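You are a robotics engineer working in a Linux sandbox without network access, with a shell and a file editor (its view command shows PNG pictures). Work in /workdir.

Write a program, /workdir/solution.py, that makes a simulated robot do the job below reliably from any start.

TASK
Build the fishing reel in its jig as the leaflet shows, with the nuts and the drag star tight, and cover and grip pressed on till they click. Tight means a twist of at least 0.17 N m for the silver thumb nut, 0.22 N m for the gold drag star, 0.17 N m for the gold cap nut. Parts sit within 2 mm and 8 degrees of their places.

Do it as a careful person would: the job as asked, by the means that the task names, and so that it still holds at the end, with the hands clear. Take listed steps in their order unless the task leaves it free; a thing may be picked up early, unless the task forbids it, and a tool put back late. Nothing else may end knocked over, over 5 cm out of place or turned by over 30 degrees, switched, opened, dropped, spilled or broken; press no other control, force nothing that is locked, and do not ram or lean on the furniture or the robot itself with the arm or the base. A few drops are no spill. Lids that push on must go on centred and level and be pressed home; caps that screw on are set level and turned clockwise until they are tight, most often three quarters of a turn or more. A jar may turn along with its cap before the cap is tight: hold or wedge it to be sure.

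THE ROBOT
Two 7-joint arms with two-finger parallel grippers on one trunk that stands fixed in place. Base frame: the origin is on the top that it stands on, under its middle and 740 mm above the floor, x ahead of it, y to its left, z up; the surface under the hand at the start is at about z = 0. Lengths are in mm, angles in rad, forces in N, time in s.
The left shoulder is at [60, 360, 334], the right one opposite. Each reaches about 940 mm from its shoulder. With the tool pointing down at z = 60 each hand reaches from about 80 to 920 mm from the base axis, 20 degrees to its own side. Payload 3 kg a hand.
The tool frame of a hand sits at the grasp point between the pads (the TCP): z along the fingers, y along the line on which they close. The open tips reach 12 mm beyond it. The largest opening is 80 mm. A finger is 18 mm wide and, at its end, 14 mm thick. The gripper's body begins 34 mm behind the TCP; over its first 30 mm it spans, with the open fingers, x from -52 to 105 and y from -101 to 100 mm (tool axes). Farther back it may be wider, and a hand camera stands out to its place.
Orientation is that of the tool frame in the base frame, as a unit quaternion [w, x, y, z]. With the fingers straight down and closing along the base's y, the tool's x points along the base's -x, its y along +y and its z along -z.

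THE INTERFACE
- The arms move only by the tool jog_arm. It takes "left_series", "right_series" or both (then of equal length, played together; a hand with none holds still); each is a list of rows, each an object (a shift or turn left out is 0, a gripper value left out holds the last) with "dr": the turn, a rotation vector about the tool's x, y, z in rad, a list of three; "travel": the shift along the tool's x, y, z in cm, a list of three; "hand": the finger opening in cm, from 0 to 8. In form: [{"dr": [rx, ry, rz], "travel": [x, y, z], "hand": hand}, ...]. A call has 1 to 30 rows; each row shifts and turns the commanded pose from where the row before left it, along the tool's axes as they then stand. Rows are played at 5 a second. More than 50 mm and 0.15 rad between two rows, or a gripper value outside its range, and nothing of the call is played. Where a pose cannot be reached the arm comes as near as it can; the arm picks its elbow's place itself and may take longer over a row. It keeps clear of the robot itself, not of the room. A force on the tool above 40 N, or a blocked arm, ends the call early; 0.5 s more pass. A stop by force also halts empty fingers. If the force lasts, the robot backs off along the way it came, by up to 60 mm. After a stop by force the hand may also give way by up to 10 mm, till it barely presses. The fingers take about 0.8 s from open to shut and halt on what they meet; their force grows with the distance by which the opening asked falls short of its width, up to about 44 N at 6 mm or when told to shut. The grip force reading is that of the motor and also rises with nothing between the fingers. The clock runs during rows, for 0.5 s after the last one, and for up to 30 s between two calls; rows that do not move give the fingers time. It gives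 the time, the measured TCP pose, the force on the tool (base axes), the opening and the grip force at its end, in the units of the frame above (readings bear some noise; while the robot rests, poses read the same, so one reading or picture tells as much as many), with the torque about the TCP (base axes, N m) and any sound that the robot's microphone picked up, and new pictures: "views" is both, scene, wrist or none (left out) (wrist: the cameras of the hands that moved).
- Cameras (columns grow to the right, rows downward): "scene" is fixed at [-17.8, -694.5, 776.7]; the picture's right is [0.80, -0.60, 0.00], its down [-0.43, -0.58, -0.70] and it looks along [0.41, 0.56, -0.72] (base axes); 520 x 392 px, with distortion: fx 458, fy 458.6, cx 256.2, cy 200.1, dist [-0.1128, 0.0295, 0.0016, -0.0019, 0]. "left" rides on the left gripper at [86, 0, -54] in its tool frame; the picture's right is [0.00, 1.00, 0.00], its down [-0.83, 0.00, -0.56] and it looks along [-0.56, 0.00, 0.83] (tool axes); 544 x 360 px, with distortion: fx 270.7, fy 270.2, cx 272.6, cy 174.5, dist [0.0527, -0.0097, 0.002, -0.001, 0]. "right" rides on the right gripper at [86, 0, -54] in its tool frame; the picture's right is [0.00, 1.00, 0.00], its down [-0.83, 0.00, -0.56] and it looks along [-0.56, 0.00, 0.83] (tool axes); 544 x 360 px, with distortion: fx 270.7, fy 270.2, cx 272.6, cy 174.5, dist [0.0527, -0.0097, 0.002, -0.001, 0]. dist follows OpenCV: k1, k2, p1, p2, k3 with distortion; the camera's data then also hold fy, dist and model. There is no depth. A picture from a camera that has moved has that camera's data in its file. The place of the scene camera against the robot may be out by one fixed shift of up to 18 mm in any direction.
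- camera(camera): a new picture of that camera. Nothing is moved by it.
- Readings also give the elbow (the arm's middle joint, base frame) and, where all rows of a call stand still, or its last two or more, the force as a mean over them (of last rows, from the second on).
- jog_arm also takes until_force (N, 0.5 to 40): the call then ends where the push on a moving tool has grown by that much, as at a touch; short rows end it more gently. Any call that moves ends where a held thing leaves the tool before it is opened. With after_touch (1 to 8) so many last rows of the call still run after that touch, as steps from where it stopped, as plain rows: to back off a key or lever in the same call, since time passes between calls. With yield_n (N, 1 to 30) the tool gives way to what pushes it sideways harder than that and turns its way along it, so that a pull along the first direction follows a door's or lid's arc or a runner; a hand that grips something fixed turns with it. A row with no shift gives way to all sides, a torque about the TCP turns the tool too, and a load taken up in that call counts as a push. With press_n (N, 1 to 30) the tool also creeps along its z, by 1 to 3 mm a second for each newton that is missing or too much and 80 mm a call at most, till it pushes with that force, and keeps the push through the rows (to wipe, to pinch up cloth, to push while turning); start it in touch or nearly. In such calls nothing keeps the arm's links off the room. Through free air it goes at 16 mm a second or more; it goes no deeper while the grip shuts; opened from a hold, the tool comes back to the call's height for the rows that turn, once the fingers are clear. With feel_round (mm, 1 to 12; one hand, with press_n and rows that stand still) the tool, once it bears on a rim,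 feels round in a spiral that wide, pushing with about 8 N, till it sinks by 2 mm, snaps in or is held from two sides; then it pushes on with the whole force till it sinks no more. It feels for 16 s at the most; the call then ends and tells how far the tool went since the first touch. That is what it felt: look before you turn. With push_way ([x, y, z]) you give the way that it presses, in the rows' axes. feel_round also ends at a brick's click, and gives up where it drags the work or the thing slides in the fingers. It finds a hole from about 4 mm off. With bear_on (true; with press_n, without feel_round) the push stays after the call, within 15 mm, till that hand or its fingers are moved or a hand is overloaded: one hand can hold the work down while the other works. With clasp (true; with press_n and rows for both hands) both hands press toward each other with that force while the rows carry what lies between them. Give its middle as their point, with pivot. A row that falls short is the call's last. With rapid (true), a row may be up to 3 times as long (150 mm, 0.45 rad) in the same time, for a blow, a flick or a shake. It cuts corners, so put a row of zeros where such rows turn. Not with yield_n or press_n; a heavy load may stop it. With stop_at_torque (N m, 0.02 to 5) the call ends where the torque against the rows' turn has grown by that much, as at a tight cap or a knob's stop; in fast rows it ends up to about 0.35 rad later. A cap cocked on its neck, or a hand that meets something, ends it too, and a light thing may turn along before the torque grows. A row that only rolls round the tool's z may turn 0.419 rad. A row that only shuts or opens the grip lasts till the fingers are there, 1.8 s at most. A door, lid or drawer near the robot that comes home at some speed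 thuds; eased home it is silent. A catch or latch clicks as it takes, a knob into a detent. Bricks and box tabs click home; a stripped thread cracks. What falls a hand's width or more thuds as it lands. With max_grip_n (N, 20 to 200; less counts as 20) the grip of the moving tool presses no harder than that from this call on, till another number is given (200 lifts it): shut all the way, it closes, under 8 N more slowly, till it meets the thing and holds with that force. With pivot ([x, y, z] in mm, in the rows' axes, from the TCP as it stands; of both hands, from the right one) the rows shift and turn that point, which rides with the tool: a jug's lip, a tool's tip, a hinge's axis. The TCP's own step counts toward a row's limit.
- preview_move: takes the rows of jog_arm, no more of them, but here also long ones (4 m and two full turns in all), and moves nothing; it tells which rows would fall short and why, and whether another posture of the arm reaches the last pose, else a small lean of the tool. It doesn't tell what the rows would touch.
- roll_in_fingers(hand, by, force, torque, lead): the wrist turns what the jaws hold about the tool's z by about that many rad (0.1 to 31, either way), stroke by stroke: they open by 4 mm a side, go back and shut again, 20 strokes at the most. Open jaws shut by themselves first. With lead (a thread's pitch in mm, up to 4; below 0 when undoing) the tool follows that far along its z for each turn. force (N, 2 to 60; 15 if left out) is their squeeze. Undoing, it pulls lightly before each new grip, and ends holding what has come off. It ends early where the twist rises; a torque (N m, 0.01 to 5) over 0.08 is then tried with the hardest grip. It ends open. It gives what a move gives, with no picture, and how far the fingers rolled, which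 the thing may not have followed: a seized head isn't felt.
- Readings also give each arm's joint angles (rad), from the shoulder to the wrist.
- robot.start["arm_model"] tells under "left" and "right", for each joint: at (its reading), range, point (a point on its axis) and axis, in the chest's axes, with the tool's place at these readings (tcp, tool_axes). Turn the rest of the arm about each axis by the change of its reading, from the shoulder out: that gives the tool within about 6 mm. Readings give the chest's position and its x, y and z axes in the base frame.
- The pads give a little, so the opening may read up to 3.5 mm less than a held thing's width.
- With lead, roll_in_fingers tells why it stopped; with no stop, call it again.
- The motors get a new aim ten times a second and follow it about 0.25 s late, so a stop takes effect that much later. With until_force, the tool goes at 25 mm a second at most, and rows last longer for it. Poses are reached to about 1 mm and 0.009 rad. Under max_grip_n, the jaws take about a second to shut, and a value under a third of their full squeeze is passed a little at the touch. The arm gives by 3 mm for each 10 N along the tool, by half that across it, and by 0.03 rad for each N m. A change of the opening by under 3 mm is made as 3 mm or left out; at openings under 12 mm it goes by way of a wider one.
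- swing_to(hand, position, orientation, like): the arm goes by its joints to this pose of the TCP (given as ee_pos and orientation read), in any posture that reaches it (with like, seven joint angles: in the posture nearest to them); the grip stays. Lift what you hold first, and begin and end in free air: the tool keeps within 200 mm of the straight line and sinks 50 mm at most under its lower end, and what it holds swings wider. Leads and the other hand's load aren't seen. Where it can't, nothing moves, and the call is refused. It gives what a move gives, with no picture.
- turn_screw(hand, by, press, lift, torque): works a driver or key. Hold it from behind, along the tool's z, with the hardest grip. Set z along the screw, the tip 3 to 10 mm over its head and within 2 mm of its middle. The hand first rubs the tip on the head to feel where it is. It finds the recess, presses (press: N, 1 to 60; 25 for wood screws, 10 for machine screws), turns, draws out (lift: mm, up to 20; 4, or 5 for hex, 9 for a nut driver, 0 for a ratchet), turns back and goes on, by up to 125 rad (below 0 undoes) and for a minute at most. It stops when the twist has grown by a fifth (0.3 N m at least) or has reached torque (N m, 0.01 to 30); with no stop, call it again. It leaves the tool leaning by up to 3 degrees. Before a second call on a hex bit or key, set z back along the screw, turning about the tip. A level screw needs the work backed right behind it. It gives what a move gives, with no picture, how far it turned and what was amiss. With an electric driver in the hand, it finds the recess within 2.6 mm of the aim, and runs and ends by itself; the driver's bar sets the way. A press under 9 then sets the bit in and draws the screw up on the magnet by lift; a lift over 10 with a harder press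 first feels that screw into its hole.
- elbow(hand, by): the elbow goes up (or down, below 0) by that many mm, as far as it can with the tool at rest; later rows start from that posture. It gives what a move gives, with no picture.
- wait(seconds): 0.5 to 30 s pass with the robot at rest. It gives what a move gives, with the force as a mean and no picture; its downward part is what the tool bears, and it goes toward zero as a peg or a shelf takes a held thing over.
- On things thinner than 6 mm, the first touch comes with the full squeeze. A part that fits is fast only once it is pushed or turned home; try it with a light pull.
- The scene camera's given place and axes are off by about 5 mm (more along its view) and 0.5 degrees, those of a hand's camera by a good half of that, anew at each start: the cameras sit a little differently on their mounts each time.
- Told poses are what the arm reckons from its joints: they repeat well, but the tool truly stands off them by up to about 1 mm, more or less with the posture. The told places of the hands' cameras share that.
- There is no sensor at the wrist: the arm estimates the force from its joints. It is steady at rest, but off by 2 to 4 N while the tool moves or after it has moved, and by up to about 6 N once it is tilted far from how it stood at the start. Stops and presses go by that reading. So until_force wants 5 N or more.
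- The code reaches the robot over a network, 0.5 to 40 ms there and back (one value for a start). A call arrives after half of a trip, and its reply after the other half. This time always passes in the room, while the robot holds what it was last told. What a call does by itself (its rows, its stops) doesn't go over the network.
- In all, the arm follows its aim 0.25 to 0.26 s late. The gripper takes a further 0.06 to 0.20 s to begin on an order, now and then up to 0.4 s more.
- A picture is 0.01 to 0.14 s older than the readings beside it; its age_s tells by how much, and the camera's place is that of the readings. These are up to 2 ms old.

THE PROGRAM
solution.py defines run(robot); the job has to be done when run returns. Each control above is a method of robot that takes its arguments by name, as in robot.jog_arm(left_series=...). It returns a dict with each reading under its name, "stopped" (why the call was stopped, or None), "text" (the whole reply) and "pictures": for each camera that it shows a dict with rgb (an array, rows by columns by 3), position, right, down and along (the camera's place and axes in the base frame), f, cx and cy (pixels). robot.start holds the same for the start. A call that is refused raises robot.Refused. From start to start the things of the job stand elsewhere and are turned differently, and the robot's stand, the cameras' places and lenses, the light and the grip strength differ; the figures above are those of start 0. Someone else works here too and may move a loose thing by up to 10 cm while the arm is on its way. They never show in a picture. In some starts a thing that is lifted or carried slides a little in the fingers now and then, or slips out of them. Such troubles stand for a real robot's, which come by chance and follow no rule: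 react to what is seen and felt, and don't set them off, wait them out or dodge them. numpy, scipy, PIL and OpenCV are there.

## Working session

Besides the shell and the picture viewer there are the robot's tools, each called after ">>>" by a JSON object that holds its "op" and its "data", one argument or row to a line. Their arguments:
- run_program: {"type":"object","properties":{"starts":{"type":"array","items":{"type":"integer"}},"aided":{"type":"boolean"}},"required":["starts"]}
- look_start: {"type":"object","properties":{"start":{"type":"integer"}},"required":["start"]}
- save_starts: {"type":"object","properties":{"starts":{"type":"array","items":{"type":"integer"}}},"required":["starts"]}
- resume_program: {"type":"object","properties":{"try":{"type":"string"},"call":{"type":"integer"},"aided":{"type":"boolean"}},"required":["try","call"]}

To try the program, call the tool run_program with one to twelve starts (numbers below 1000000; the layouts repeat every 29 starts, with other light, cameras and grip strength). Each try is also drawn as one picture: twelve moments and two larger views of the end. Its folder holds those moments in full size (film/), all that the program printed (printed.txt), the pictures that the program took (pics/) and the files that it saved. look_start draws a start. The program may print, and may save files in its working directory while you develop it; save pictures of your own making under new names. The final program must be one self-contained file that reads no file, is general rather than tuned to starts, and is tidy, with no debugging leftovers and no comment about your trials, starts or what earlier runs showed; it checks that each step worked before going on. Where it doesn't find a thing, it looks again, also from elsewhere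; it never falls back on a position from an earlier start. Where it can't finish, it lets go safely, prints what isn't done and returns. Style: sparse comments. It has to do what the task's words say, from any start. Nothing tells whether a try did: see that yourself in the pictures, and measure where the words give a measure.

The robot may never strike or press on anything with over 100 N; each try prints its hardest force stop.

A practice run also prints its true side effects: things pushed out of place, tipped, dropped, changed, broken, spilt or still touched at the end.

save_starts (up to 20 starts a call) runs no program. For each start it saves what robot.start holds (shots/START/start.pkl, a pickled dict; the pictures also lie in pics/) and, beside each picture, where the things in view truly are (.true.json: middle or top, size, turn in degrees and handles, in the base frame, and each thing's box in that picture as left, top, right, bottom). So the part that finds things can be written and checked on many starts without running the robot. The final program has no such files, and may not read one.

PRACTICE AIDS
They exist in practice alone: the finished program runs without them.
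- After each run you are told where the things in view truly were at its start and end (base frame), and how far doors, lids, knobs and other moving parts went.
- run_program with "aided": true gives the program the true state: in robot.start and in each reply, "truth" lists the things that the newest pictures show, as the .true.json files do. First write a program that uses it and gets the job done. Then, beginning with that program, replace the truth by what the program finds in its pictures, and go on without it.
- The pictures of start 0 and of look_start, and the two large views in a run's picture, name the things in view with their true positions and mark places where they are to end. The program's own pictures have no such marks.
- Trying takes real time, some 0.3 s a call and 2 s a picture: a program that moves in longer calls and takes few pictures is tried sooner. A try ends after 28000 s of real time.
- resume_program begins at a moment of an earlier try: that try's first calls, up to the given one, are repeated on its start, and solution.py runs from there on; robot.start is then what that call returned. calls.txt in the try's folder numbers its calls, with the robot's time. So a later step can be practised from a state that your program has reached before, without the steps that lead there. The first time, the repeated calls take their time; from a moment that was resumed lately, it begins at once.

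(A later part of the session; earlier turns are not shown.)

```bash
cd /workdir/dev; cat find.py scout.py
```

```text
FLAT = np.array([1, 1, 0, 0, 0, 0.01])


def total(shape, places, views):
    return tally(shape, places, views)[0]


def find_fixture(kind, xs, ys, yaws, views, stance=np.eye(4)):
    shape, grid = shape_of(kind), lattice(xs, ys, deg(yaws)).reshape(-1, 3)
    places = pose(grid * [1, 1, 0]) @ spin(grid[:, 2]) @ stance
    place, _ = climb(lambda p: total(shape, p, views), places, np.zeros(3), 10 * FLAT, 14)
    return Thing(kind, refine(shape, place, views, 8 * FLAT, (8, 8, 6, 6, 4, 3, 2, 1.5), 0.7))


def find_mat(views, centre):
    """The corners of the mat: walls stand at its far and left sides."""
    reach, corners = np.arange(0, 900, 3), np.zeros((2, 2))
    for corner, axis, sign, across in ((1, 0, 1, 450), (1, 1, 1, 150), (0, 1, -1, 150)):
        cells = lattice(sign * reach, np.arange(-across, across, 10), [0])[:, :, 0][..., [axis, 1 - axis, 2]] + centre
        other = sum(view.evidence[view.cells(view.project(cells))][..., 2 * OTHER + 1] * 1.0 * view.shows(cells) for view in views)
        corners[corner, axis] = centre[axis] + sign * reach[np.cumsum(other.sum(1)).argmin()]
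    return corners


def quality(thing, views):
    """How well the pictures bear the thing out, and in how many of them it shows."""
    evidence, most, shown = tally(thing.shape, thing.pose[None], views)[:, 0]
    return evidence / max(most, 1), shown


def convincing(part, views):
    faint = part.kind == "black washer" or part.kind == "pillar" and abs(part.pose[2, 2]) > 0.8
    fit, shown = quality(part, views)
    return fit > (0.15 if faint else 0.4) and shown > 0.4


def vanished(part, views):
    """Whether the pictures fail to bear the part out and show the bare bench in its place."""
    cells = [(view, view.cells(view.project(apply(part.pose, part.shape.skin)))) for view in views]
    other = np.hstack([view.evidence[at][view.free[at] > 0, 2 * OTHER + 1] for view, at in cells] + [0])
    return quality(part, views)[0] < 0.1 and other.mean() < (60 if part.shape.radius > 15 else 0)


def sharpness(shape, place, views):
    """How closely the model's edges lie on those of the pictures."""
    terms = [edge_terms(shape, place, view, 1.5) for view in views]
    return sum(t[2].sum() for t in terms) / max(sum(t[4].sum() for t in terms), 1)


def likeness(kind, place, views):
    return sharpness(shape_of(kind), place, views) + 0.5 * quality(Thing(kind, place), views)[0]


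def turned_to_holes(place, views, centre, angles):
    """The head plate turned about a point of its own, so that its holes lie on those in the pictures."""
    rings = np.vstack([np.c_[circle(r, *at), np.full(20, 10)] for at in LONG_RODS + SHORT_RODS for r in (1.3, 4.4)])
    places, worth = place @ pose([*centre, 0]) @ spin(deg(angles)) @ inv(pose([*centre, 0])), np.zeros(len(angles))
    for view in views:
        cells = view.cells(view.project(from_tools(places, rings).reshape(-1, 4, 2, 20, 3)))
        step = np.linalg.norm(np.median(np.diff(view.tone[cells], axis=2)[:, :, 0], 2), axis=2) * view.free[cells].all((2, 3))
        worth += (step / (step + 0.5)).sum(1)
    return places[worth.argmax()] if worth.max() > np.median(worth) + 1 else place


def calibrate(jig, views):
    """Fit the jig and the place of one hand's camera to each other."""
    mount, fits = views[0].mount, []

    def for_mounts(mounts):
        return sum(match(jig.shape, view.frame @ inv(view.told @ mounts) @ place, view)[0] for view in views)

    for quarter in range(4):
        place, mount[:] = jig.pose @ spin(quarter * np.pi / 2), np.eye(4)
        for size in (1, 0.5):
            place = climb(lambda p: total(jig.shape, p, views), place[None], np.zeros(3), 3 * size * FLAT, 6)[0]
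            mount[:] = climb(for_mounts, mount[None].copy(), np.zeros(3), size * np.array([2, 2, 3, 0.004, 0.004, 0.004]), 6)[0]
        place = refine(jig.shape, place, views, 3 * FLAT, (4, 3, 3, 2, 2, 1.5, 1.5, 1.5), 0.3, (3, 3, 5, 0.01, 0.01, 0.01))
        fits.append((sharpness(jig.shape, place, views), place, mount.copy()))
    fit, jig.pose, mount[:] = max(fits, key=lambda f: f[0])
    return fit


def guesses(shape, usual, views, room, count):
    """Random resting places that put a point of the body on a pixel of its material."""
    downs = shape.rests[RANDOM.integers(len(shape.rests), size=count)]
    downs[:count // 2] = usual
    stood = unit(np.cross(downs, -Z) + 1e-6 * X) * np.arccos(-downs[:, 2:])
    leans = RANDOM.normal(size=(count, 3)) * [0.25, 0.25, 0] * RANDOM.integers(2, size=(count, 1))
    rots = turn(leans) @ turn(RANDOM.uniform(0, 7, (count, 1)) * Z) @ turn(stood)
    picks = RANDOM.integers(len(shape.skin), size=(count, 24))
    picks = picks[np.arange(count), np.minimum(shape.skin_normal[picks] @ rots[:, 2, :, None], 0.6).argmax(1)[:, 0]]
    spots, lowest = (rots @ shape.skin[picks, :, None])[..., 0], (rots[:, 2] @ shape.corners.T).min(1)
    places = []
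    for material in np.unique(shape.skin_material):
        found = [np.argwhere((view.evidence[..., 2 * material] > 20) & (view.free > 0)) for view in views]
        owner, pixels = np.repeat(np.arange(len(views)), [len(f) for f in found]), np.vstack(found)[:, ::-1]
        ours = np.flatnonzero(shape.skin_material[picks] == material)
        drawn = RANDOM.integers(max(len(pixels), 1), size=len(ours))
        for k in np.unique(owner[drawn] if len(pixels) else []):
            which, eye, rays = ours[owner[drawn] == k], views[k].eye, views[k].rays(pixels[drawn[owner[drawn] == k]])
            height = points = spots[which, 2] - lowest[which]
            for _ in range(2):
                points = eye + rays * ((height - eye[2]) / np.minimum(rays[:, 2], -0.1))[:, None]
                height = spots[which, 2] - lowest[which] + room.floor(points) + RANDOM.exponential(2, len(which))
            places.append(pose(points - spots[which], rots[which])[room.on_bench(points)])
    return np.vstack(places + [np.zeros((0, 4, 4))])


def merit(kind, places, views, room):
    """The pictures' evidence for each place, less a share where the body would float, sink or lean."""
    shape = shape_of(kind)
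    corners = from_tools(places, shape.corners[::max(1, len(shape.corners) // 30)])
    gap = (corners[..., 2] - room.floor(corners, -3)).min(1)
    lean = np.arccos(np.clip((-places[:, 2, :3] @ np.vstack([shape.rests, -Z]).T).max(1), -1, 1))
    doubt = 0.03 * np.maximum(-gap - 1, 0) + 0.01 * np.maximum(gap - 1, 0) + lean * shape.high[2] / 250
    doubt += 0.02 * np.minimum(tilt_of(places), 1.5) + ~room.on_bench(corners).all(1)
    evidence, most, shown = tally(shape, places, views)
    return (evidence - doubt * most) / (shown + 0.7)


def settle(part, views, room, slack=0.4):
    """Fit a loose part's edges; one that has nothing to lean on, or all but rests on a face, is set square."""
    shape = part.shape
    part.pose = refine(shape, part.pose, views, (2, 2, 2, 0.15, 0.15, 0.15), slack=slack)
    down = max(np.vstack([shape.rests, -Z]), key=lambda d: -part.pose[2, :3] @ d)
    square = Thing(part.kind, pose(part.middle, align(part.pose[:3, :3] @ down, -Z)) @ pose(-part.middle) @ part.pose)
    floor = room.plain_floor(square, part)
    lean = np.arccos(np.clip(-part.pose[2, :3] @ down, -1, 1))
    if np.abs(down).max() > 0.999 and lean < (0.05 if floor is None else 0.3):
        if floor is not None:
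            square.pose[2, 3] += floor - apply(square.pose, shape.corners)[:, 2].min()
        part.pose = refine(shape, square.pose, views, (1, 1, 1 if floor is None else 0.2, 0, 0, 0.1), (3, 2, 1.5, 1.5), slack)
    if part.kind == "head plate":
        part.pose = turned_to_holes(part.pose, views, (0, 0), np.arange(-180, 180))
    part.score = merit(part.kind, part.pose[None], views, room)[0] * (0.3 + sharpness(shape, part.pose, views))
    return part


def seated(kind, views, room, near):
    """Parts that stand on their pegs on the boards: there is no doubt what they are."""
    found = []
    for seat in room.seats(kind):
        part = Thing(kind, pose(seat))
        if near is None or np.linalg.norm(part.middle - near) < 30:
            part.pose = climb(lambda p: total(part.shape, p, views), part.pose[None], np.zeros(3), 1.5 * FLAT, 5)[0]
            if quality(part, views)[0] > 0.1:
                found.append(settle(part, views, room))
                part.score += 1000
    return found


def candidates(kind, views, room, number, near):
    shape, found = shape_of(kind), seated(kind, views, room, near)
    places = guesses(shape, usual_down(kind), views, room, 4000)
    middles = from_tools(places, shape.middle[None])[:, 0]
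    scores = merit(kind, places, views, room)
    if near is not None:
        scores[np.linalg.norm(middles - near, axis=1) > 15 + shape.radius / 2] = -np.inf
    for void in room.voids if near is None else ():
        scores[np.linalg.norm(middles - void, axis=1) < 20] = -np.inf
    for _ in range(number):
        if not (scores > 0).any():
            break
        close = np.linalg.norm(middles - middles[scores.argmax()], axis=1) < max(16, 0.7 * shape.radius)
        own = [view for view in views if view.frames(middles[scores.argmax()], shape.radius)]
        spread, fits = np.repeat([2 + shape.radius / 12, 0.25], 3), []
        for group in (close & (tilt_of(places) < 0.8), close & (tilt_of(places) >= 0.8)):
            if group.any():
                fits.append(climb(lambda p: merit(kind, p, own, room), places[group], shape.middle, spread, 12))
        found += [settle(Thing(kind, place), own, room) for place, score in fits if score > 0.7 * max(f[1] for f in fits)]
        scores[close] = -np.inf
    return [part for part in found if not any(part.meets(t) for t in (room.leaflet, *room.trunk, *room.parts))
            and convincing(part, views)]


def find_parts(kinds, views, room, near=None):
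    """The likeliest place for each of these parts, among what the pictures show and nothing known explains."""
    for view in views:
        view.screen(room.things())
        outside = np.ones_like(view.free)
        view.cover(outside, lattice(*(room.mat + [[0, 10], [-12, -12]]).T, [0]).reshape(-1, 3), 0)
        view.free[outside > 0] = 0
    found = [thing for kind in set(kinds) for thing in candidates(kind, views, room, 2 if kind in LARGE else 6, near)]
    found, sites = sorted(found, key=lambda t: -t.score), []
    table = np.zeros((len(kinds), len(found) + len(kinds)))
    picks = {}
    for thing in found:
        site = next((i for i, other in enumerate(sites) if thing.meets(other)), len(sites))
        sites += [thing] * (site == len(sites))
        for row in np.flatnonzero(np.array(kinds) == thing.kind):
            if thing.score > table[row, site]:
                table[row, site], picks[row, site] = thing.score, thing
    return [picks[pair] for pair in zip(*linear_sum_assignment(-table)) if pair in picks]
class Scout:
    """Chooses where the hand cameras look from."""

    def __init__(self, arms, room):
        self.arms, self.room = arms, room

    def sees(self, arm, q, tools, points, screens):
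        """For each tool pose, which points its camera has in free view."""
        eyes = from_tools(tools, CAMERA[None])
        p = into_tools(tools, points) - CAMERA
        depth = p @ CAMERA_AXIS
        down = p @ np.cross(CAMERA_AXIS, Y)
        seen = (np.abs(p[..., 1]) < 0.9 * depth) & (down > -0.58 * depth) & (down < 0.24 * depth)
        _, own, radii = link_balls(arm.chain, q)
        far = link_balls(arm.other.chain, arm.other.home)[1][0]
        ways = unit(points - eyes)
        for ball, radius in [*zip(own[:, :11].swapaxes(0, 1), radii), *zip(far[:6], radii)]:
            to_ball = ball.reshape(-1, 1, 3) - eyes
            along = np.clip((to_ball * ways).sum(2), 0, np.linalg.norm(points - eyes, axis=2))
            seen &= np.linalg.norm(to_ball - along[..., None] * ways, axis=2) > radius
        for thing in screens:
            back = inv(thing.pose)
            for row, eye in zip(seen, eyes):
                row[row] = ~thing.shape.hides(apply(back, points[row]), apply(back, eye[0]))
        return seen

    def stances(self, arm, tools, swivels):
        """Those of the tool poses that the arm can take, with postures and costs."""
        q, cost = arm.postures(tools, swivels)
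        ok = np.isfinite(cost)
        if ok.any():
            ok[ok] = arm.free_room(q[ok], arm.other.home) > 12
        return tools[ok], q[ok], cost[ok], ok

    def bench_cells(self):
        cells = np.array(list(product(range(35, 630, 30), range(-570, 700, 30), [10.0])))
        keep = (self.room.wall_distance(cells) > 10) & (np.linalg.norm(cells[:, :2], axis=1) > 65)
        for arm in self.arms:
            keep &= np.linalg.norm((cells - arm.chain.point[0])[:, :2], axis=1) > 105
        beside = apply(inv(self.room.leaflet.pose), cells)
        return cells[keep & self.room.on_bench(cells) & ((beside[:, 0] < -5) | (np.abs(beside[:, 2]) > 215))]

    def survey(self, times=2, offset=0.0):
        """Pictures that show each spot of the bench so many times."""
        cells, options, seen = self.bench_cells(), [], []
        for arm in self.arms:
            targets = product(np.arange(120, 560, 85) + offset, arm.side * (np.arange(-40, 560, 85) + offset), [0])
            tools = np.vstack([view_poses(t, [310], [3, 22], range(0, 360, 45)) for t in np.array(list(targets))])
            tools, q, cost, _ = self.stances(arm, tools, (0.0,))
            ways = from_tools(tools, CAMERA[None]) - cells
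            clear = self.sees(arm, q, tools, cells, [self.room.leaflet, *self.room.trunk])
            seen.append(clear & (np.linalg.norm(ways, axis=2) < 430))
            options += zip([arm] * len(q), tools, q, cost)
        seen, costs = np.vstack(seen), np.array([o[3] for o in options])
        eyes = np.array([apply(o[1], CAMERA) for o in options])
        wanted, chosen = np.full(len(cells), times), []
        while True:
            gain = seen @ np.maximum(wanted, 0) ** 0.5 / (1 + costs / 3)
            best = gain.argmax()
            if gain[best] < 1.5:
                break
            chosen.append(options[best])
            wanted -= seen[best]
            seen[np.linalg.norm(eyes - eyes[best], axis=1) < 70] &= ~seen[best]
        views = []
        while chosen:
            arm, tool, q, _ = chosen.pop(int(np.argmin([np.linalg.norm(o[2] - o[0].joints) + 9 * o[0].side for o in chosen])))
            views += self.look_from(arm, tool, q)
        return views

    def look_from(self, arm, tool, q):
        try:
            arm.other.park()
            arm.travel(q, tool)
        except Trouble:
            return []
        return [arm.look()]

    def look_at(self, target, distance=150, earlier=(), slope=15, arms=None, without=()):
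        """A close picture of the target, from another side than the earlier ones."""
        target, options = np.array(target, float), []
        distances, slopes = distance + np.array([0, 40, 90, 170]), np.clip(slope + np.array([0, -14, 14]), 0, 55)
        tools = view_poses(target, distances, slopes, range(0, 360, 30))
        price = np.array([0.7 * i + 0.3 * (j > 0) for i, j, _ in product(range(4), range(3), range(12))])
        ways = unit(from_tools(tools, CAMERA[None])[:, 0] - target)
        for view in earlier:
            price += 6 * np.maximum(0, deg(45) - np.arccos(np.clip(ways @ unit(view.eye - target), -1, 1)))
        rim = target + np.vstack([12 * np.eye(3), -12 * np.eye(3)[:2]])
        screens = [t for t in self.room.things(without) if np.linalg.norm(t.middle - target) < 120 + t.shape.radius]
        for arm in arms or self.arms:
            free, q, cost, ok = self.stances(arm, tools, (0.0, 0.7, -0.7))
            if len(q):
                hidden = 1 - self.sees(arm, q, free, rim, screens).mean(1)
                cost += price[ok] + 6 * hidden + 0.15 * np.linalg.norm(q - arm.joints, axis=1)
                options += [(c + 0.4 * (not arm.other.parked), arm, t, p) for c, t, p in zip(cost, free, q)]
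        for _, arm, tool, q in sorted(options, key=lambda o: o[0])[:4]:
            for view in self.look_from(arm, tool, q):
                return [view]
        return []
```

```bash
cd /workdir/dev; cat match.py devlib.py devrun.py build.sh; cat /tmp/t47.py; cat fake.py show.py
```

```text
RANDOM = np.random.default_rng(1)


def match(shape, places, view):
    """For each place: the evidence that the picture gives, the most it could give, and how much is in free view."""
    local, n = (inv(view.frame) @ places).astype(np.float32), shape.detail
    rot, shift = local[:, :3, :3], local[:, None, :3, 3]
    eyes = -(shift @ rot)[:, 0] - shape.middle
    outlooks, which = np.unique((eyes @ OUTLOOKS.T).argmax(1), return_inverse=True)
    rows = np.array([shape.sketch(o) for o in outlooks])[which]
    points = rows[..., :3] @ rot.mT + shift
    tip, way = points[:, n:], rows[:, n:, 3:6] @ rot.mT
    way = way[..., :2] * tip[..., 2:] - tip[..., :2] * way[..., 2:]
    slant = np.round(np.arctan2(way[..., 0], -way[..., 1]) * (8 / np.pi)).astype(int) % 8
    aside = (rows[:, :n, 3:6] @ places[:, 2, :3, None].astype(np.float32))[..., 0] < 0.55
    layer = np.hstack([2 * rows[:, :n, 6].astype(int) + aside, 12 + slant])
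    row, column = view.cells(view.pixels(points))
    weight = rows[..., 7] * view.free[row, column]
    best = np.where(layer == 2 * SILVER + 1, 0.3, 1)
    return (weight * view.evidence[row, column, layer]).sum(1) / 100, (weight * best).sum(1), weight.sum(1) / rows[..., 7].sum(1)


def tally(shape, places, views):
    total, middles = np.zeros((3, len(places))), from_tools(places, shape.middle[None])[:, 0]
    for view in views:
        near, batch = np.flatnonzero(view.frames(middles, shape.radius)), 50000 // shape.detail
        for i in range(0, len(near), batch):
            total[:, near[i:i + batch]] += match(shape, places[near[i:i + batch]], view)
    return total


def gain(shape, places, views):
    evidence, _, shown = tally(shape, places, views)
    return evidence / (shown + 0.7)


def jolted(places, centre, spread, count):
    """Random neighbours of each place, turned about its own centre."""
    places = np.repeat(places, count, 0)
    noise = RANDOM.normal(size=(len(places), 6)) * spread * RANDOM.uniform(0.2, 1.3, (len(places), 1))
    centres = places[:, :3, :3] @ centre + places[:, :3, 3]
    places[:, :3, :3] = turn(noise[:, 3:]) @ places[:, :3, :3]
    places[:, :3, 3] = centres + noise[:, :3] - places[:, :3, :3] @ centre
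    return places


def climb(score, places, centre, spread, rounds=9, keep=8):
    """The best place that a narrowing random search finds near the given ones, and its score."""
    scores = score(places)
    for scale in np.geomspace(1, 0.12, rounds):
        best = np.argsort(-scores)[:keep]
        fresh = jolted(places[best], centre, scale * np.array(spread), 100 // len(best))
        places, scores = np.vstack([places[best], fresh]), np.r_[scores[best], score(fresh)]
    return places[scores.argmax()], scores.max()


def edge_terms(shape, place, view, reach):
    """The model's edge points in view, their offsets to the picture's edges, weights, and pixels per mm of shift."""
    index = shape.seen_edges(apply(inv(place), view.eye))[0]
    index = index[view.shows(apply(place, shape.point[index]))]
    points = apply(place, shape.point[index])
    if not len(index):
        return points, np.zeros(0), np.zeros(0), points, np.zeros(0)
    pixels = view.project(points)
    slopes = np.stack([view.project(points + 0.01 * axis) - pixels for axis in (X, Y, Z)], 1) / 0.01
    along = (shape.tangent[index] @ place[:3, :3].T)[:, None] @ slopes
    normals = unit(along[:, 0])[:, ::-1] * [1, -1]
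    offsets, strength = view.edge_offsets(pixels, normals, reach)
    span = np.minimum(shape.length[index] * np.linalg.norm(along[:, 0], axis=1) / 2, 1)
    weights = span * strength / (strength + 0.12) / (1 + (offsets / (0.25 * reach + 0.1)) ** 2)
    return points, offsets, weights, (slopes @ normals[..., None])[..., 0], span


def refine(shape, place, views, spread, reaches=(4, 3, 2, 1.5, 1.5), slack=0.3, mount_spread=None, axes=None):
    """Fit the model's edges to the pictures; each picture may be off by the slack, and the camera's mount may move."""
    slack, spread = np.broadcast_to(slack, len(views)), np.array(spread, float)
    free = np.r_[spread, np.zeros(6) if mount_spread is None else mount_spread, np.repeat(slack, 3)]
    stiffness, moved = 1 / np.maximum(free, 1e-6) ** 2, np.zeros(len(free))
    for reach in reaches:
        normal, pull = np.diag(stiffness), -stiffness * moved
        frame = pose(apply(place, shape.middle)) if axes is None else axes
        for k, view in enumerate(views):
            own = slice(12 + 3 * k, 15 + 3 * k)
            points, offsets, weights, slope, _ = edge_terms(shape, shifted(place, moved[own]), view, reach)
            jac = np.zeros((len(points), len(free)))
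            jac[:, own] = slope
            jac[:, :3], jac[:, 3:6] = (v @ frame[:3, :3] for v in (slope, np.cross(points - frame[:3, 3], slope)))
            jac[:, 6:9], jac[:, 9:12] = (-v @ view.frame[:3, :3] for v in (slope, np.cross(points - view.eye, slope)))
            normal += jac.T @ (jac * weights[:, None])
            pull += jac.T @ (weights * offsets)
        step = np.linalg.solve(normal, pull)
        moved += step
        place = frame @ pose(step[:3], turn(step[3:6])) @ inv(frame) @ place
        if mount_spread is not None:
            views[0].mount[:] = views[0].mount @ pose(step[6:9], turn(step[9:12]))
    return place
import pickle, time, traceback, glob, os, sys
np.set_printoptions(suppress=True, precision=2, legacy='1.25', linewidth=200)
NAMES={'brass spool bush':'bush','green braid spool':'spool','reel foot':'foot','frame pillar':'pillar','reel head plate':'head plate','steel pinion':'pinion','brass main gear':'gear','black drag washer':'black washer','steel drag washer':'steel washer','flanged drag sleeve':'sleeve','crank arm':'crank','silver thumb nut':'nut','black gear cover':'cover','gold drag star':'star','gold cap nut':'cap','black crank grip':'grip','reel tail plate':'tail plate'}
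DEV=dict(n=0,step=0,shots=[],t0=time.time(),calls=0,time=0)
def _fmt(a):
    if isinstance(a,(float,np.floating)): return f'{a:.2f}'
    if isinstance(a,(list,tuple)): return '('+' '.join(map(_fmt,a))+')'
    if isinstance(a,np.ndarray): return _fmt(a.tolist())
    return str(a)
def log(*a): open('log.txt','a').write(f"[{DEV['calls']}] "+' '.join(map(_fmt,a))+'\n')
def truth(kind,jig): return [(t['centre']-jig[:3,3],t['size']) for t in DEV['last'].get('truth') or [] if NAMES.get(t['name'])==kind and np.linalg.norm((t['centre']-jig[:3,3])[:2])<70]
def heard(reply): return {k:v for k,v in reply.items() if not k.startswith(('left','right','chest','stopped','time_s','text','pictures','truth'))} or ''
def yaws(kind,arm): return [(t['centre'],t['yaw'],t['tilt']) for t in DEV.get('truth') or [] if NAMES.get(t['name'])==kind and np.linalg.norm((t['centre']-arm.tool[:3,3]))<60]
_call=Arm.call
def _c(self,name,**kw):
    try: r=_call(self,name,**kw)
    except Trouble as e:
        open('trace.txt','a').write(f"  refused {self.hand} {name} {_fmt(kw.get('position',''))} like {_fmt(kw.get('like',''))} from {_fmt(self.joints)} {e}\n"); raise
    DEV['calls']+=1; DEV['last']=r; DEV['truth']=r.get('truth') or DEV.get('truth')
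    if name!='camera':
        o={k:(len(v) if k.endswith('series') else _fmt(v)) for k,v in kw.items() if k not in('hand','orientation')}
        open('trace.txt','a').write(f"{DEV['calls']} {r.get('time_s')} {self.hand} {name} {o} -> {_fmt(self.tool[:3,3])} q {_fmt(self.joints)} F {_fmt(self.read('contact_force'))} gap {self.gap} {heard(r)} {(r['stopped'] or '')[:110]}\n")
    if r.get('stopped') and ('limit' in r['stopped'] or 'block' in r['stopped']): log('!! FORCE',DEV['calls'],self.hand,name,r['stopped'][:120])
    return r
Arm.call=_c
_look=Arm.look
def _rec(self):
    v=_look(self); p=dict(DEV['last']['pictures'][self.hand]); v.raw=p['rgb']; v.n=DEV['n']; DEV['n']+=1
    DEV['shots'].append(dict(p,n=v.n,hand=self.hand,tool=v.tool,gap=v.gap,mount=self.mount.copy(),white=self.white,bare=np.packbits(v.bare),truth=DEV['last'].get('truth'),notes=[],load=self.load and (self.load.kind,self.load_pose))); v.rec=DEV['shots'][-1]
    return v
Arm.look=_rec
def note(view,tag,things): view.rec['notes'].append((tag,[(t.kind,t.pose.copy()) for t in things]))
def flush():
    if DEV['shots']: pickle.dump(DEV['shots'],open(f"shots_{DEV['step']:02d}_{DEV['shots'][0]['n']:03d}.pkl",'wb')); DEV['shots']=[]
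def off_truth(thing,tool=None):
    k={'frame':'head plate'}.get(thing.kind,thing.kind); T=[t for t in DEV.get('truth') or [] if NAMES.get(t['name'])==k]
    if not T: return '-'
    t=min(T,key=lambda t:np.linalg.norm(t['centre']-thing.middle)); d=t['centre']-thing.middle
    return '<'+' '.join(f'{x:.1f}' for x in (d if tool is None else d@tool[:3,:3]))+f" y{t['yaw']} t{t['tilt']}>"
def peek(arm,kind,do):
    if not do or not DEV.get('truth'): return ''
    arm.call('camera',camera=arm.hand); return yaws(kind,arm)
def checkpoint(bench):
    import resource
    bench.arms[0].call('wait',seconds=0.5)
    rd=bench.arms[0].readings; room=bench.room; T=lambda ts:[(t.kind,t.pose) for t in ts]
    st=dict(step=DEV['step'],calls=DEV['calls'],n=DEV['n'],rd={k:v for k,v in rd.items() if k!='pictures'},jig=room.jig.pose,leaflet=room.leaflet.pose,boards=T(room.boards),parts=T(room.parts),built=T(room.built),mat=room.mat,missing=bench.missing,
            arms=[(a.mount,a.white,a.aim) for a in bench.arms],tag='step')
    pickle.dump(st,open(f"state_{DEV['calls']:04d}.pkl",'wb')); log('== STEP',DEV['step'],STEPS[min(DEV['step'],18)].kind,'t',rd['time_s'],'real',time.time()-DEV['t0'],'cpu',time.process_time(),'MB',resource.getrusage(0).ru_maxrss//1000)
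def bench_of(robot,st,start={}):
    class R:
        Refused=getattr(robot,'Refused',Exception)
        def __getattr__(s,k): return getattr(robot,k)
    R.start=dict({**st['rd'],**start},pictures={h:dict(rgb=np.full((360,544,3),99,np.uint8)) for h in('left','right')})
    bench=make_bench(R()); room=bench.room; U=lambda ts:[Thing(k,p) for k,p,*_ in ts]
    room.jig,room.leaflet,room.boards,room.parts,room.built,room.mat=Thing('jig',st['jig']),Thing('leaflet',st['leaflet']),U(st['boards']),U(st['parts']),U(st['built']),st['mat']; bench.missing=st['missing']
    if not any(t.kind=='tail plate' for t in room.built): room.built=[Thing('tail plate',st['jig'])]+[Thing('frame',t.pose) if t.kind=='head plate' else t for t in room.built]
    for a,(m,w,aim,*_) in zip(bench.arms,st['arms']): a.mount,a.white,a.aim=m,w,aim
    return bench
def restore(robot):
    here=os.path.basename(os.getcwd()); pat='*start'+here.split('start')[1] if 'start' in here else '*'
    S=[pickle.load(open(f,'rb')) for f in sorted(glob.glob(f'/workdir/runs/{pat}/state_*.pkl'),key=os.path.getmtime)[::-1][:1500]]
    st=min(S,key=lambda s:abs(s['rd']['time_s']-robot.start['time_s'])/50+sum(np.abs(np.array(s['rd'][k])-robot.start[k]).sum() for k in ('left_joint angles','right_joint angles') if k in robot.start))
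    DEV.update(step=st['step'],calls=st['calls'],n=st['n']); log('resumed',st['step'],st['calls'],st['rd']['time_s'],robot.start.get('time_s'),os.getcwd())
    return bench_of(robot,st,{k:v for k,v in robot.start.items() if k!='pictures'})
LAST=19
def run(robot):
    bench=None
    try:
        if robot.start.get('time_s',1)>0: bench=restore(robot)
        else:
            bench=make_bench(robot); bench.learn(); flush()
            log('mat',bench.room.mat,'jig',bench.room.jig.pose[:2,3],'missing',bench.missing,os.getcwd())
        while DEV['step']<LAST:
            checkpoint(bench); Fitting(STEPS[DEV['step']],bench).complete(); flush(); DEV['step']+=1
        checkpoint(bench)
    except Exception: log(traceback.format_exc())
    flush(); print('end at step',DEV['step'])
    for a in bench.arms: retire(a)
    log('END',DEV['step'],time.time()-DEV['t0'])
#!/bin/bash
cd /workdir/dev; : > ../solution.py
for f in geo shape parts steps view hand kin room arm match find scout plan grasp bench work "$@"; do cat $f.py >> ../solution.py; printf '\n\n' >> ../solution.py; done
python3 -m py_compile ../solution.py
# dry run of the flow with a kinematic stand-in, from a recorded state
import os; os.makedirs('/tmp/dry',exist_ok=True); os.chdir('/tmp/dry'); open('log.txt','w')
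exec(open('/workdir/solution.py').read())
class Fake:
    class Refused(Exception): pass
    def __init__(s,rd):
        s.r=dict(rd,stopped=None); s.r.pop('heard',None); s.ch={h:Chain(rd['arm_model'][h],np.array(rd['chest position']),rd['chest axes']) for h in('left','right')}; s.w=25; s.n=0
    def set(s,h,q,T=None):
        T=s.ch[h].forward(q)[0][0] if T is None else T
        s.r.update({h+'_joint angles':list(q),h+'_ee_pos':list(T[:3,3]),h+'_orientation':Rotation.from_matrix(T[:3,:3]).as_quat(scalar_first=True)}); return dict(s.r)
    def swing_to(s,hand,position,orientation,like): return s.set(hand,np.array(like),pose(position,Rotation.from_quat(orientation,scalar_first=True).as_matrix()))
    def wait(s,seconds): return dict(s.r)
    def jog_arm(s,**kw):
        stop=None
        for h in('left','right'):
            if h+'_series' not in kw: continue
            q=np.array(s.r[h+'_joint angles']); P=pose(kw.get('pivot',(0,0,0))); T=pose(s.r[h+'_ee_pos'],Rotation.from_quat(s.r[h+'_orientation'],scalar_first=True).as_matrix())
            for r in kw[h+'_series']:
                assert np.linalg.norm(r.get('dr',[0,0,0]))<=(0.45 if kw.get('rapid') else 0.15),r
                T=T@P@pose(np.array(r.get('travel',[0,0,0]))*10,turn(r.get('dr',[0,0,0])))@inv(P)
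                if 'hand' in r: s.r[h+'_finger_gap']=r['hand']*10 or s.w
                q=s.ch[h].solve(T,q,rounds=6)[0][0]
                if 'stop_at_torque' in kw:
                    s.n+=1
                    if s.n>25: stop='torque'; break
            s.set(h,q,T)
        return dict(s.r,stopped=stop)
    def camera(s,camera):
        T=pose(s.r[camera+'_ee_pos'],Rotation.from_quat(s.r[camera+'_orientation'],scalar_first=True).as_matrix()); R=T[:3,:3]
        return dict(s.r,pictures={camera:dict(rgb=np.random.default_rng(0).integers(60,90,(360,544,3)).astype(np.uint8),position=apply(T,CAMERA),right=R@Y,down=R@np.cross(CAMERA_AXIS,Y),along=R@CAMERA_AXIS,f=270,cx=272,cy=175)})
for run,call in (('014_start2',401),('026_start2',1649),('026_start2',2138),('026_start2',1577)):
    st=pickle.load(open(f'/workdir/runs/{run}/state_{call:04d}.pkl','rb')); F=Fake(st['rd']); bench=bench_of(F,st); f=Fitting(STEPS[st['step']],bench)
    part=f.part=next(p for p in bench.room.parts if p.kind==f.kind)
    for _ in range(2):
        plan,direct=f.choose(part); F.w=plan.width; arm=plan.arm; part.pose=plan.pick@inv(plan.hold); arm.grip(plan.gap)
        bench.stereo(arm,shifted(plan.pick,Z*HOVER),plan.pick_joints,part.middle,[part]); arm.take(part,plan.hold,plan.width); arm.move(shifted(arm.aim,Z*HOVER))
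        if direct: break
        f.set_down(arm)
    f.plan,f.twin=plan,inv(f.seat)@plan.goal
    if f.step.finish=='screw':
        low=arm.lower; arm.lower=lambda h:low(h+6.5*THREADS[f.kind][0])
    f.mount(); print(f.kind,plan.cost,f.fast,f.locate()[1]); f.regrip(shifted(f.seat,Z*4)); f.recover(); retire(arm)
print(open('log.txt').read()[:9000])
# dev: kinematic stand-in for the robot, for dry runs
import pickle,glob,json
class Fake:
    class Refused(Exception): pass
    def __init__(s,k):
        s.start=pickle.load(open(f'/workdir/shots/{k}/start.pkl','rb')); s.r=dict(s.start); s.n=0
        s.ch={h:Chain(s.start['arm_model'][h],np.array(s.start['chest position']),s.start['chest axes']) for h in('left','right')}
        s.truth=[t for f in glob.glob(f'/workdir/shots/{k}/pics/*.true.json') for t in json.load(open(f))['things']]+[dict(name='reel tail plate',centre=[285,0,60])]
        s.r['stopped']=None
    def set(s,h,q):
        T=s.ch[h].forward(q)[0][0]; s.n+=1
        s.r.update({h+'_joint angles':list(q),h+'_ee_pos':list(T[:3,3]),h+'_orientation':Rotation.from_matrix(T[:3,:3]).as_quat(scalar_first=True)}); return dict(s.r)
    def swing_to(s,hand,position,orientation,like): return s.set(hand,np.array(like))
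    def jog_arm(s,**kw):
        for h in('left','right'):
            q=np.array(s.r[h+'_joint angles']); T=s.ch[h].forward(q)[0][0]
            for r in kw.get(h+'_series',[]):
                T=T@pose(np.array(r.get('travel',[0,0,0]))*10,turn(r.get('dr',[0,0,0])))
                if 'hand' in r: s.r[h+'_finger_gap']=r['hand']*10
                q=s.ch[h].solve(T,q,rounds=8)[0][0]
            s.set(h,q)
        return dict(s.r)
    def camera(s,camera): return dict(s.r,truth=s.truth)
# usage: show.py run n1 n2 ... [crop]  -> /tmp/m.png ; without numbers lists the shots
exec(open('/workdir/dev/load.py').read())
np.set_printoptions(suppress=True,legacy='1.25',precision=1,linewidth=200)
def shots(run): return {s['n']:s for f in sorted(glob.glob(f'/workdir/runs/{run}/shots_*.pkl')) for s in pickle.load(open(f,'rb'))}
def view_of(s):
    v=View(s,s['hand'],s['tool'],s['gap'],s['mount'],s['white']); v.s=s; v.bare=np.unpackbits(s['bare']).reshape(360,544); v.free=v.bare.copy(); return v
if __name__=='__main__' and sys.argv[0].endswith('show.py'):
    S=shots(sys.argv[1]); a=sys.argv[2:]; crop='crop' in a; raw='raw' in a; ns=[int(x) for x in a if x.isdigit()]
    if not ns:
        for n,s in S.items():
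            if s['notes'] or 'all' in a: print(n,s['hand'],s['tool'][:3,3],[(t,[k for k,_ in th]) for t,th in s['notes']])
    ims=[]
    for n in ns:
        s=S[n]; v=view_of(s); T=[Thing(k,p) for _,th in s['notes'] for k,p in th]
        if crop and T:
            c=v.project(T[0].middle); r=int(np.clip(1.3*T[0].shape.radius*270/np.linalg.norm(T[0].middle-v.eye),35,130)); sc=max(2,round(240/r))
            im=draw(v,[] if raw else T,sc=sc); x,y=np.clip(c,r,v.size-r).astype(int); im=cv2.resize(im[(y-r)*sc:(y+r)*sc,(x-r)*sc:(x+r)*sc],(480,480),interpolation=cv2.INTER_AREA)
        else: im=draw(v,[] if raw else T)
        im=np.ascontiguousarray(im); cv2.putText(im,f"{n} {' '.join(t for t,_ in s['notes'])}",(4,16),0,0.5,(255,255,0),1); ims.append(im)
    if ims:
        h=max(i.shape[0] for i in ims); w=max(i.shape[1] for i in ims); ims=[np.pad(i,((0,h-i.shape[0]),(0,w-i.shape[1]),(0,0))) for i in ims]; c=min(3,len(ims)) if len(ims)!=4 else 2
        ims+=[0*ims[0]]*(-len(ims)%c); cv2.imwrite('/tmp/m.png',np.vstack([np.hstack(ims[i:i+c]) for i in range(0,len(ims),c)])[...,::-1])
def state(run,call=None):
    f=sorted(glob.glob(f'/workdir/runs/{run}/state_*.pkl')); st=pickle.load(open(f[-1] if call is None else f'/workdir/runs/{run}/state_{call:04d}.pkl','rb'))
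    rd=dict(st['rd'],pictures={h:dict(rgb=np.full((360,544,3),99,np.uint8)) for h in('left','right')}); room=Room(); arms=[Arm(None,rd,h,room) for h in('left','right')]; arms[0].other,arms[1].other=arms[::-1]
    U=lambda ts:[Thing(k,p) for k,p,*_ in ts]
    room.jig,room.leaflet,room.boards,room.parts,room.built,room.mat=Thing('jig',st['jig']),Thing('leaflet',st['leaflet']),U(st['boards']),U(st['parts']),U(st['built']),st['mat']
    return room,arms,st
```

```bash
cd /workdir/dev; cat parts.py; grep -n "rests" shape.py
```

```text
def polar(r, angle):
    return r * np.cos(deg(angle)), r * np.sin(deg(angle))


LONG_RODS, SHORT_RODS = [polar(44, 110), polar(44, -110)], [polar(44, 30), polar(44, -30)]
SHAFT, PIN, TUBES = (-25.0, 0.0), (62.0, 0.0), [(0.0, 22.0), (0.0, -22.0)]
STAR_ARMS = [hull(circle(3.6, 9, 0), circle(4.3, 22.7, 0)) @ turn(Z * a)[:2, :2].T for a in deg(np.arange(0, 360, 72))]


def bore(top, at=(0.0, 0.0), radius=3.1, chamfer=1.5):
    return lathe(None, (radius + chamfer, 0), (radius, chamfer), (radius, top - chamfer), (radius + chamfer, top), at=at)


HEAD_PLATE = [rod(BLACK, 52, 0, 10), rod(GOLD, 52, 4, 6), rod(SILVER, 6, 10, 59, SHAFT),
              prism(SILVER, oblong(7.8, 5.8, *SHAFT), 59, 66), rod(SILVER, 2.8, 66, 75, SHAFT)]
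TAIL_PLATE = [rod(BLACK, 51.8, 18, 27), rod(None, 7.8, 20, 27), *(rod(SILVER, 2.7, 27, 110, at) for at in LONG_RODS),
              *(rod(SILVER, 2.7, 27, 97.5, at) for at in SHORT_RODS)]
SOLIDS = {
    "bush": [lathe(GOLD, (7.3, 0), (7.3, 6.7), (11, 6.7), (11, 16)), lathe(None, (3.3, 0), (3.3, 14.3), (5, 16))],
    "spool": [lathe(SILVER, (3, 0), (3, 5.2), (35.5, 5.2), (35.5, 7.2), (28.7, 10.2), (28.7, 61.5), (35.5, 65), (35.5, 67)),
              rod(BRAID, 28.7, 10.2, 61.5), lathe(None, (28.3, 62.7), (34, 67)),
              lathe(SILVER, (7.2, 62.7), (7.2, 71.8), (3.1, 71.8), (3.1, 91.5))],
    "pillar": [rod(SILVER, 6.5, 0, 64), bore(64)],
    "foot": [*(rod(SILVER, 6.5, 0, 64, at) for at in TUBES), prism(SILVER, oblong(5, 44, 3), 20, 44),
             prism(SILVER, oblong(12, 20, 11), 24, 40), prism(SILVER, oblong(3.5, 91.5, 17.7), 23, 41),
             *(bore(64, at) for at in TUBES)],
    "head plate": [*HEAD_PLATE, *(rod(None, 2.9, 0, 10, at) for at in LONG_RODS + SHORT_RODS + [(0, 0)])],
    "frame": [*HEAD_PLATE, *(rod(SILVER, 2.7, 10, 18.5, at) for at in LONG_RODS), rod(SILVER, 3.1, 10, 24),
              *(rod(None, 2.9, 6, 10, at) for at in SHORT_RODS)],
    "tail plate": TAIL_PLATE,
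    "nut": [lathe(SILVER, (7, 0), (7, 4), (12.6, 4), (12.6, 14)), rod(None, 2.7, 0, 14)],
    "gear": [rod(GOLD, 16.7, 0, 10), bore(10, radius=6.2, chamfer=1)],
    "pinion": [rod(SILVER, 6.5, 0, 12), bore(12, radius=3.2, chamfer=1)],
    "black washer": [rod(BLACK, 15, 0, 2.5), rod(None, 6.1, 0, 2.5)],
    "steel washer": [rod(SILVER, 15, 0, 3), rod(None, 6.3, 0, 3)],
    "sleeve": [lathe(SILVER, (15, 0), (15, 2), (9, 2), (9, 17)), rod(None, 6, 0, 17)],
    "cover": [prism(BLACK, hull(circle(21.4), circle(11.2, 25)), 0, 25), prism(None, hull(circle(19), circle(9, 25)), 0, 22),
              rod(None, 9.4, 0, 25)],
    "star": [rod(GOLD, 10.4, 0, 11.7), *(prism(GOLD, arm, 2, 10.7) for arm in STAR_ARMS), rod(None, 5.8, 0, 12)],
    "crank": [prism(SILVER, hull(circle(9, -15), circle(9, *PIN)), 0, 8), prism(None, oblong(8.3, 6.3), 0, 8),
              rod(SILVER, 2.8, 8, 29.5, PIN)],
    "cap": [lathe(GOLD, (12.4, 0), (12.4, 10.3), (9.2, 14)), rod(None, 3, 0, 10)],
    "grip": [lathe(BLACK, (7.5, 0), (7.5, 5), (11, 5), (13.4, 8), (13.4, 28), (9.4, 32)), rod(None, 3.1, 0, 24)],
    "jig": [prism(WOOD, hull(*(circle(6, x, y) for x in (-66.5, 66.5) for y in (-66.5, 66.5))), 0, 18),
            *TAIL_PLATE, *(rod(SILVER, 6.1, 18, 24.3, polar(59, a)) for a in (45, 135, 225, 315))],
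    "left board": [prism(WOOD, oblong(220, 320), 0, 10), prism(WOOD, oblong(8, 16, -61, 100), 10, 33),
                   rod(WOOD, 10, 10, 18, (-70, -125)), rod(WOOD, 11, 10, 24, (55, 110)),
                   *(rod(WOOD, 2.4, 10, 22, at) for at in ((-72, -60.5), (-72, -5.5), (-78, 78), (-78, 122)))],
    "right board": [prism(WOOD, oblong(220, 320), 0, 10), *(prism(WOOD, oblong(26, 8, 68, y), 10, 18) for y in (-100, -64)),
                    *(lathe(WOOD, (10, 10), (10, 18), (4.5, 18), (4.5, 22), at=(-5, y)) for y in (125, 55, -15)),
                    rod(WOOD, 2.5, 10, 15, (-75, 125))],
    "post": [rod(BLACK, 51, 0, 75), prism(BLACK, oblong(112, 60, 20), 75, 108), prism(BLACK, oblong(90, 56, -55), 100, 400)],
    "arm base": [prism(OTHER, hull(circle(72), oblong(26, 192, -8), oblong(2, 136, -140)), 0, 27),
                 prism(OTHER, hull(circle(66), oblong(40, 160, -30), oblong(2, 130, -140)), 27, 80)],
    "leaflet": [prism(OTHER, np.array([[0.0, 0], [193, 0], [134, 265]]), -210, 210)],
}

SEATS = {"pillar": (0, [(-72, -60.5, 10), (-72, -5.5, 10)]), "steel washer": (1, [(-5, 55, 18)]),
         "black washer": (1, [(-5, 125, 18), (-5, -15, 18)])}
LARGE = ["spool", "head plate", "foot", "crank", "cover", "star"]
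SMALL = ["bush", "gear", "cap", "pillar", "pillar", "nut", "nut", "pinion", "steel washer", "sleeve",
         "black washer", "black washer", "grip"]


@cache
def shape_of(kind):
    coarse = {"post": 3.0, "arm base": 3.0, "leaflet": 4.0, "left board": 1.0, "right board": 1.0}
    return Shape(*SOLIDS[kind], cell=coarse.get(kind, 0.5), detail=500 if kind in ("jig", *coarse) else 90)
61:    def rests(self):
```

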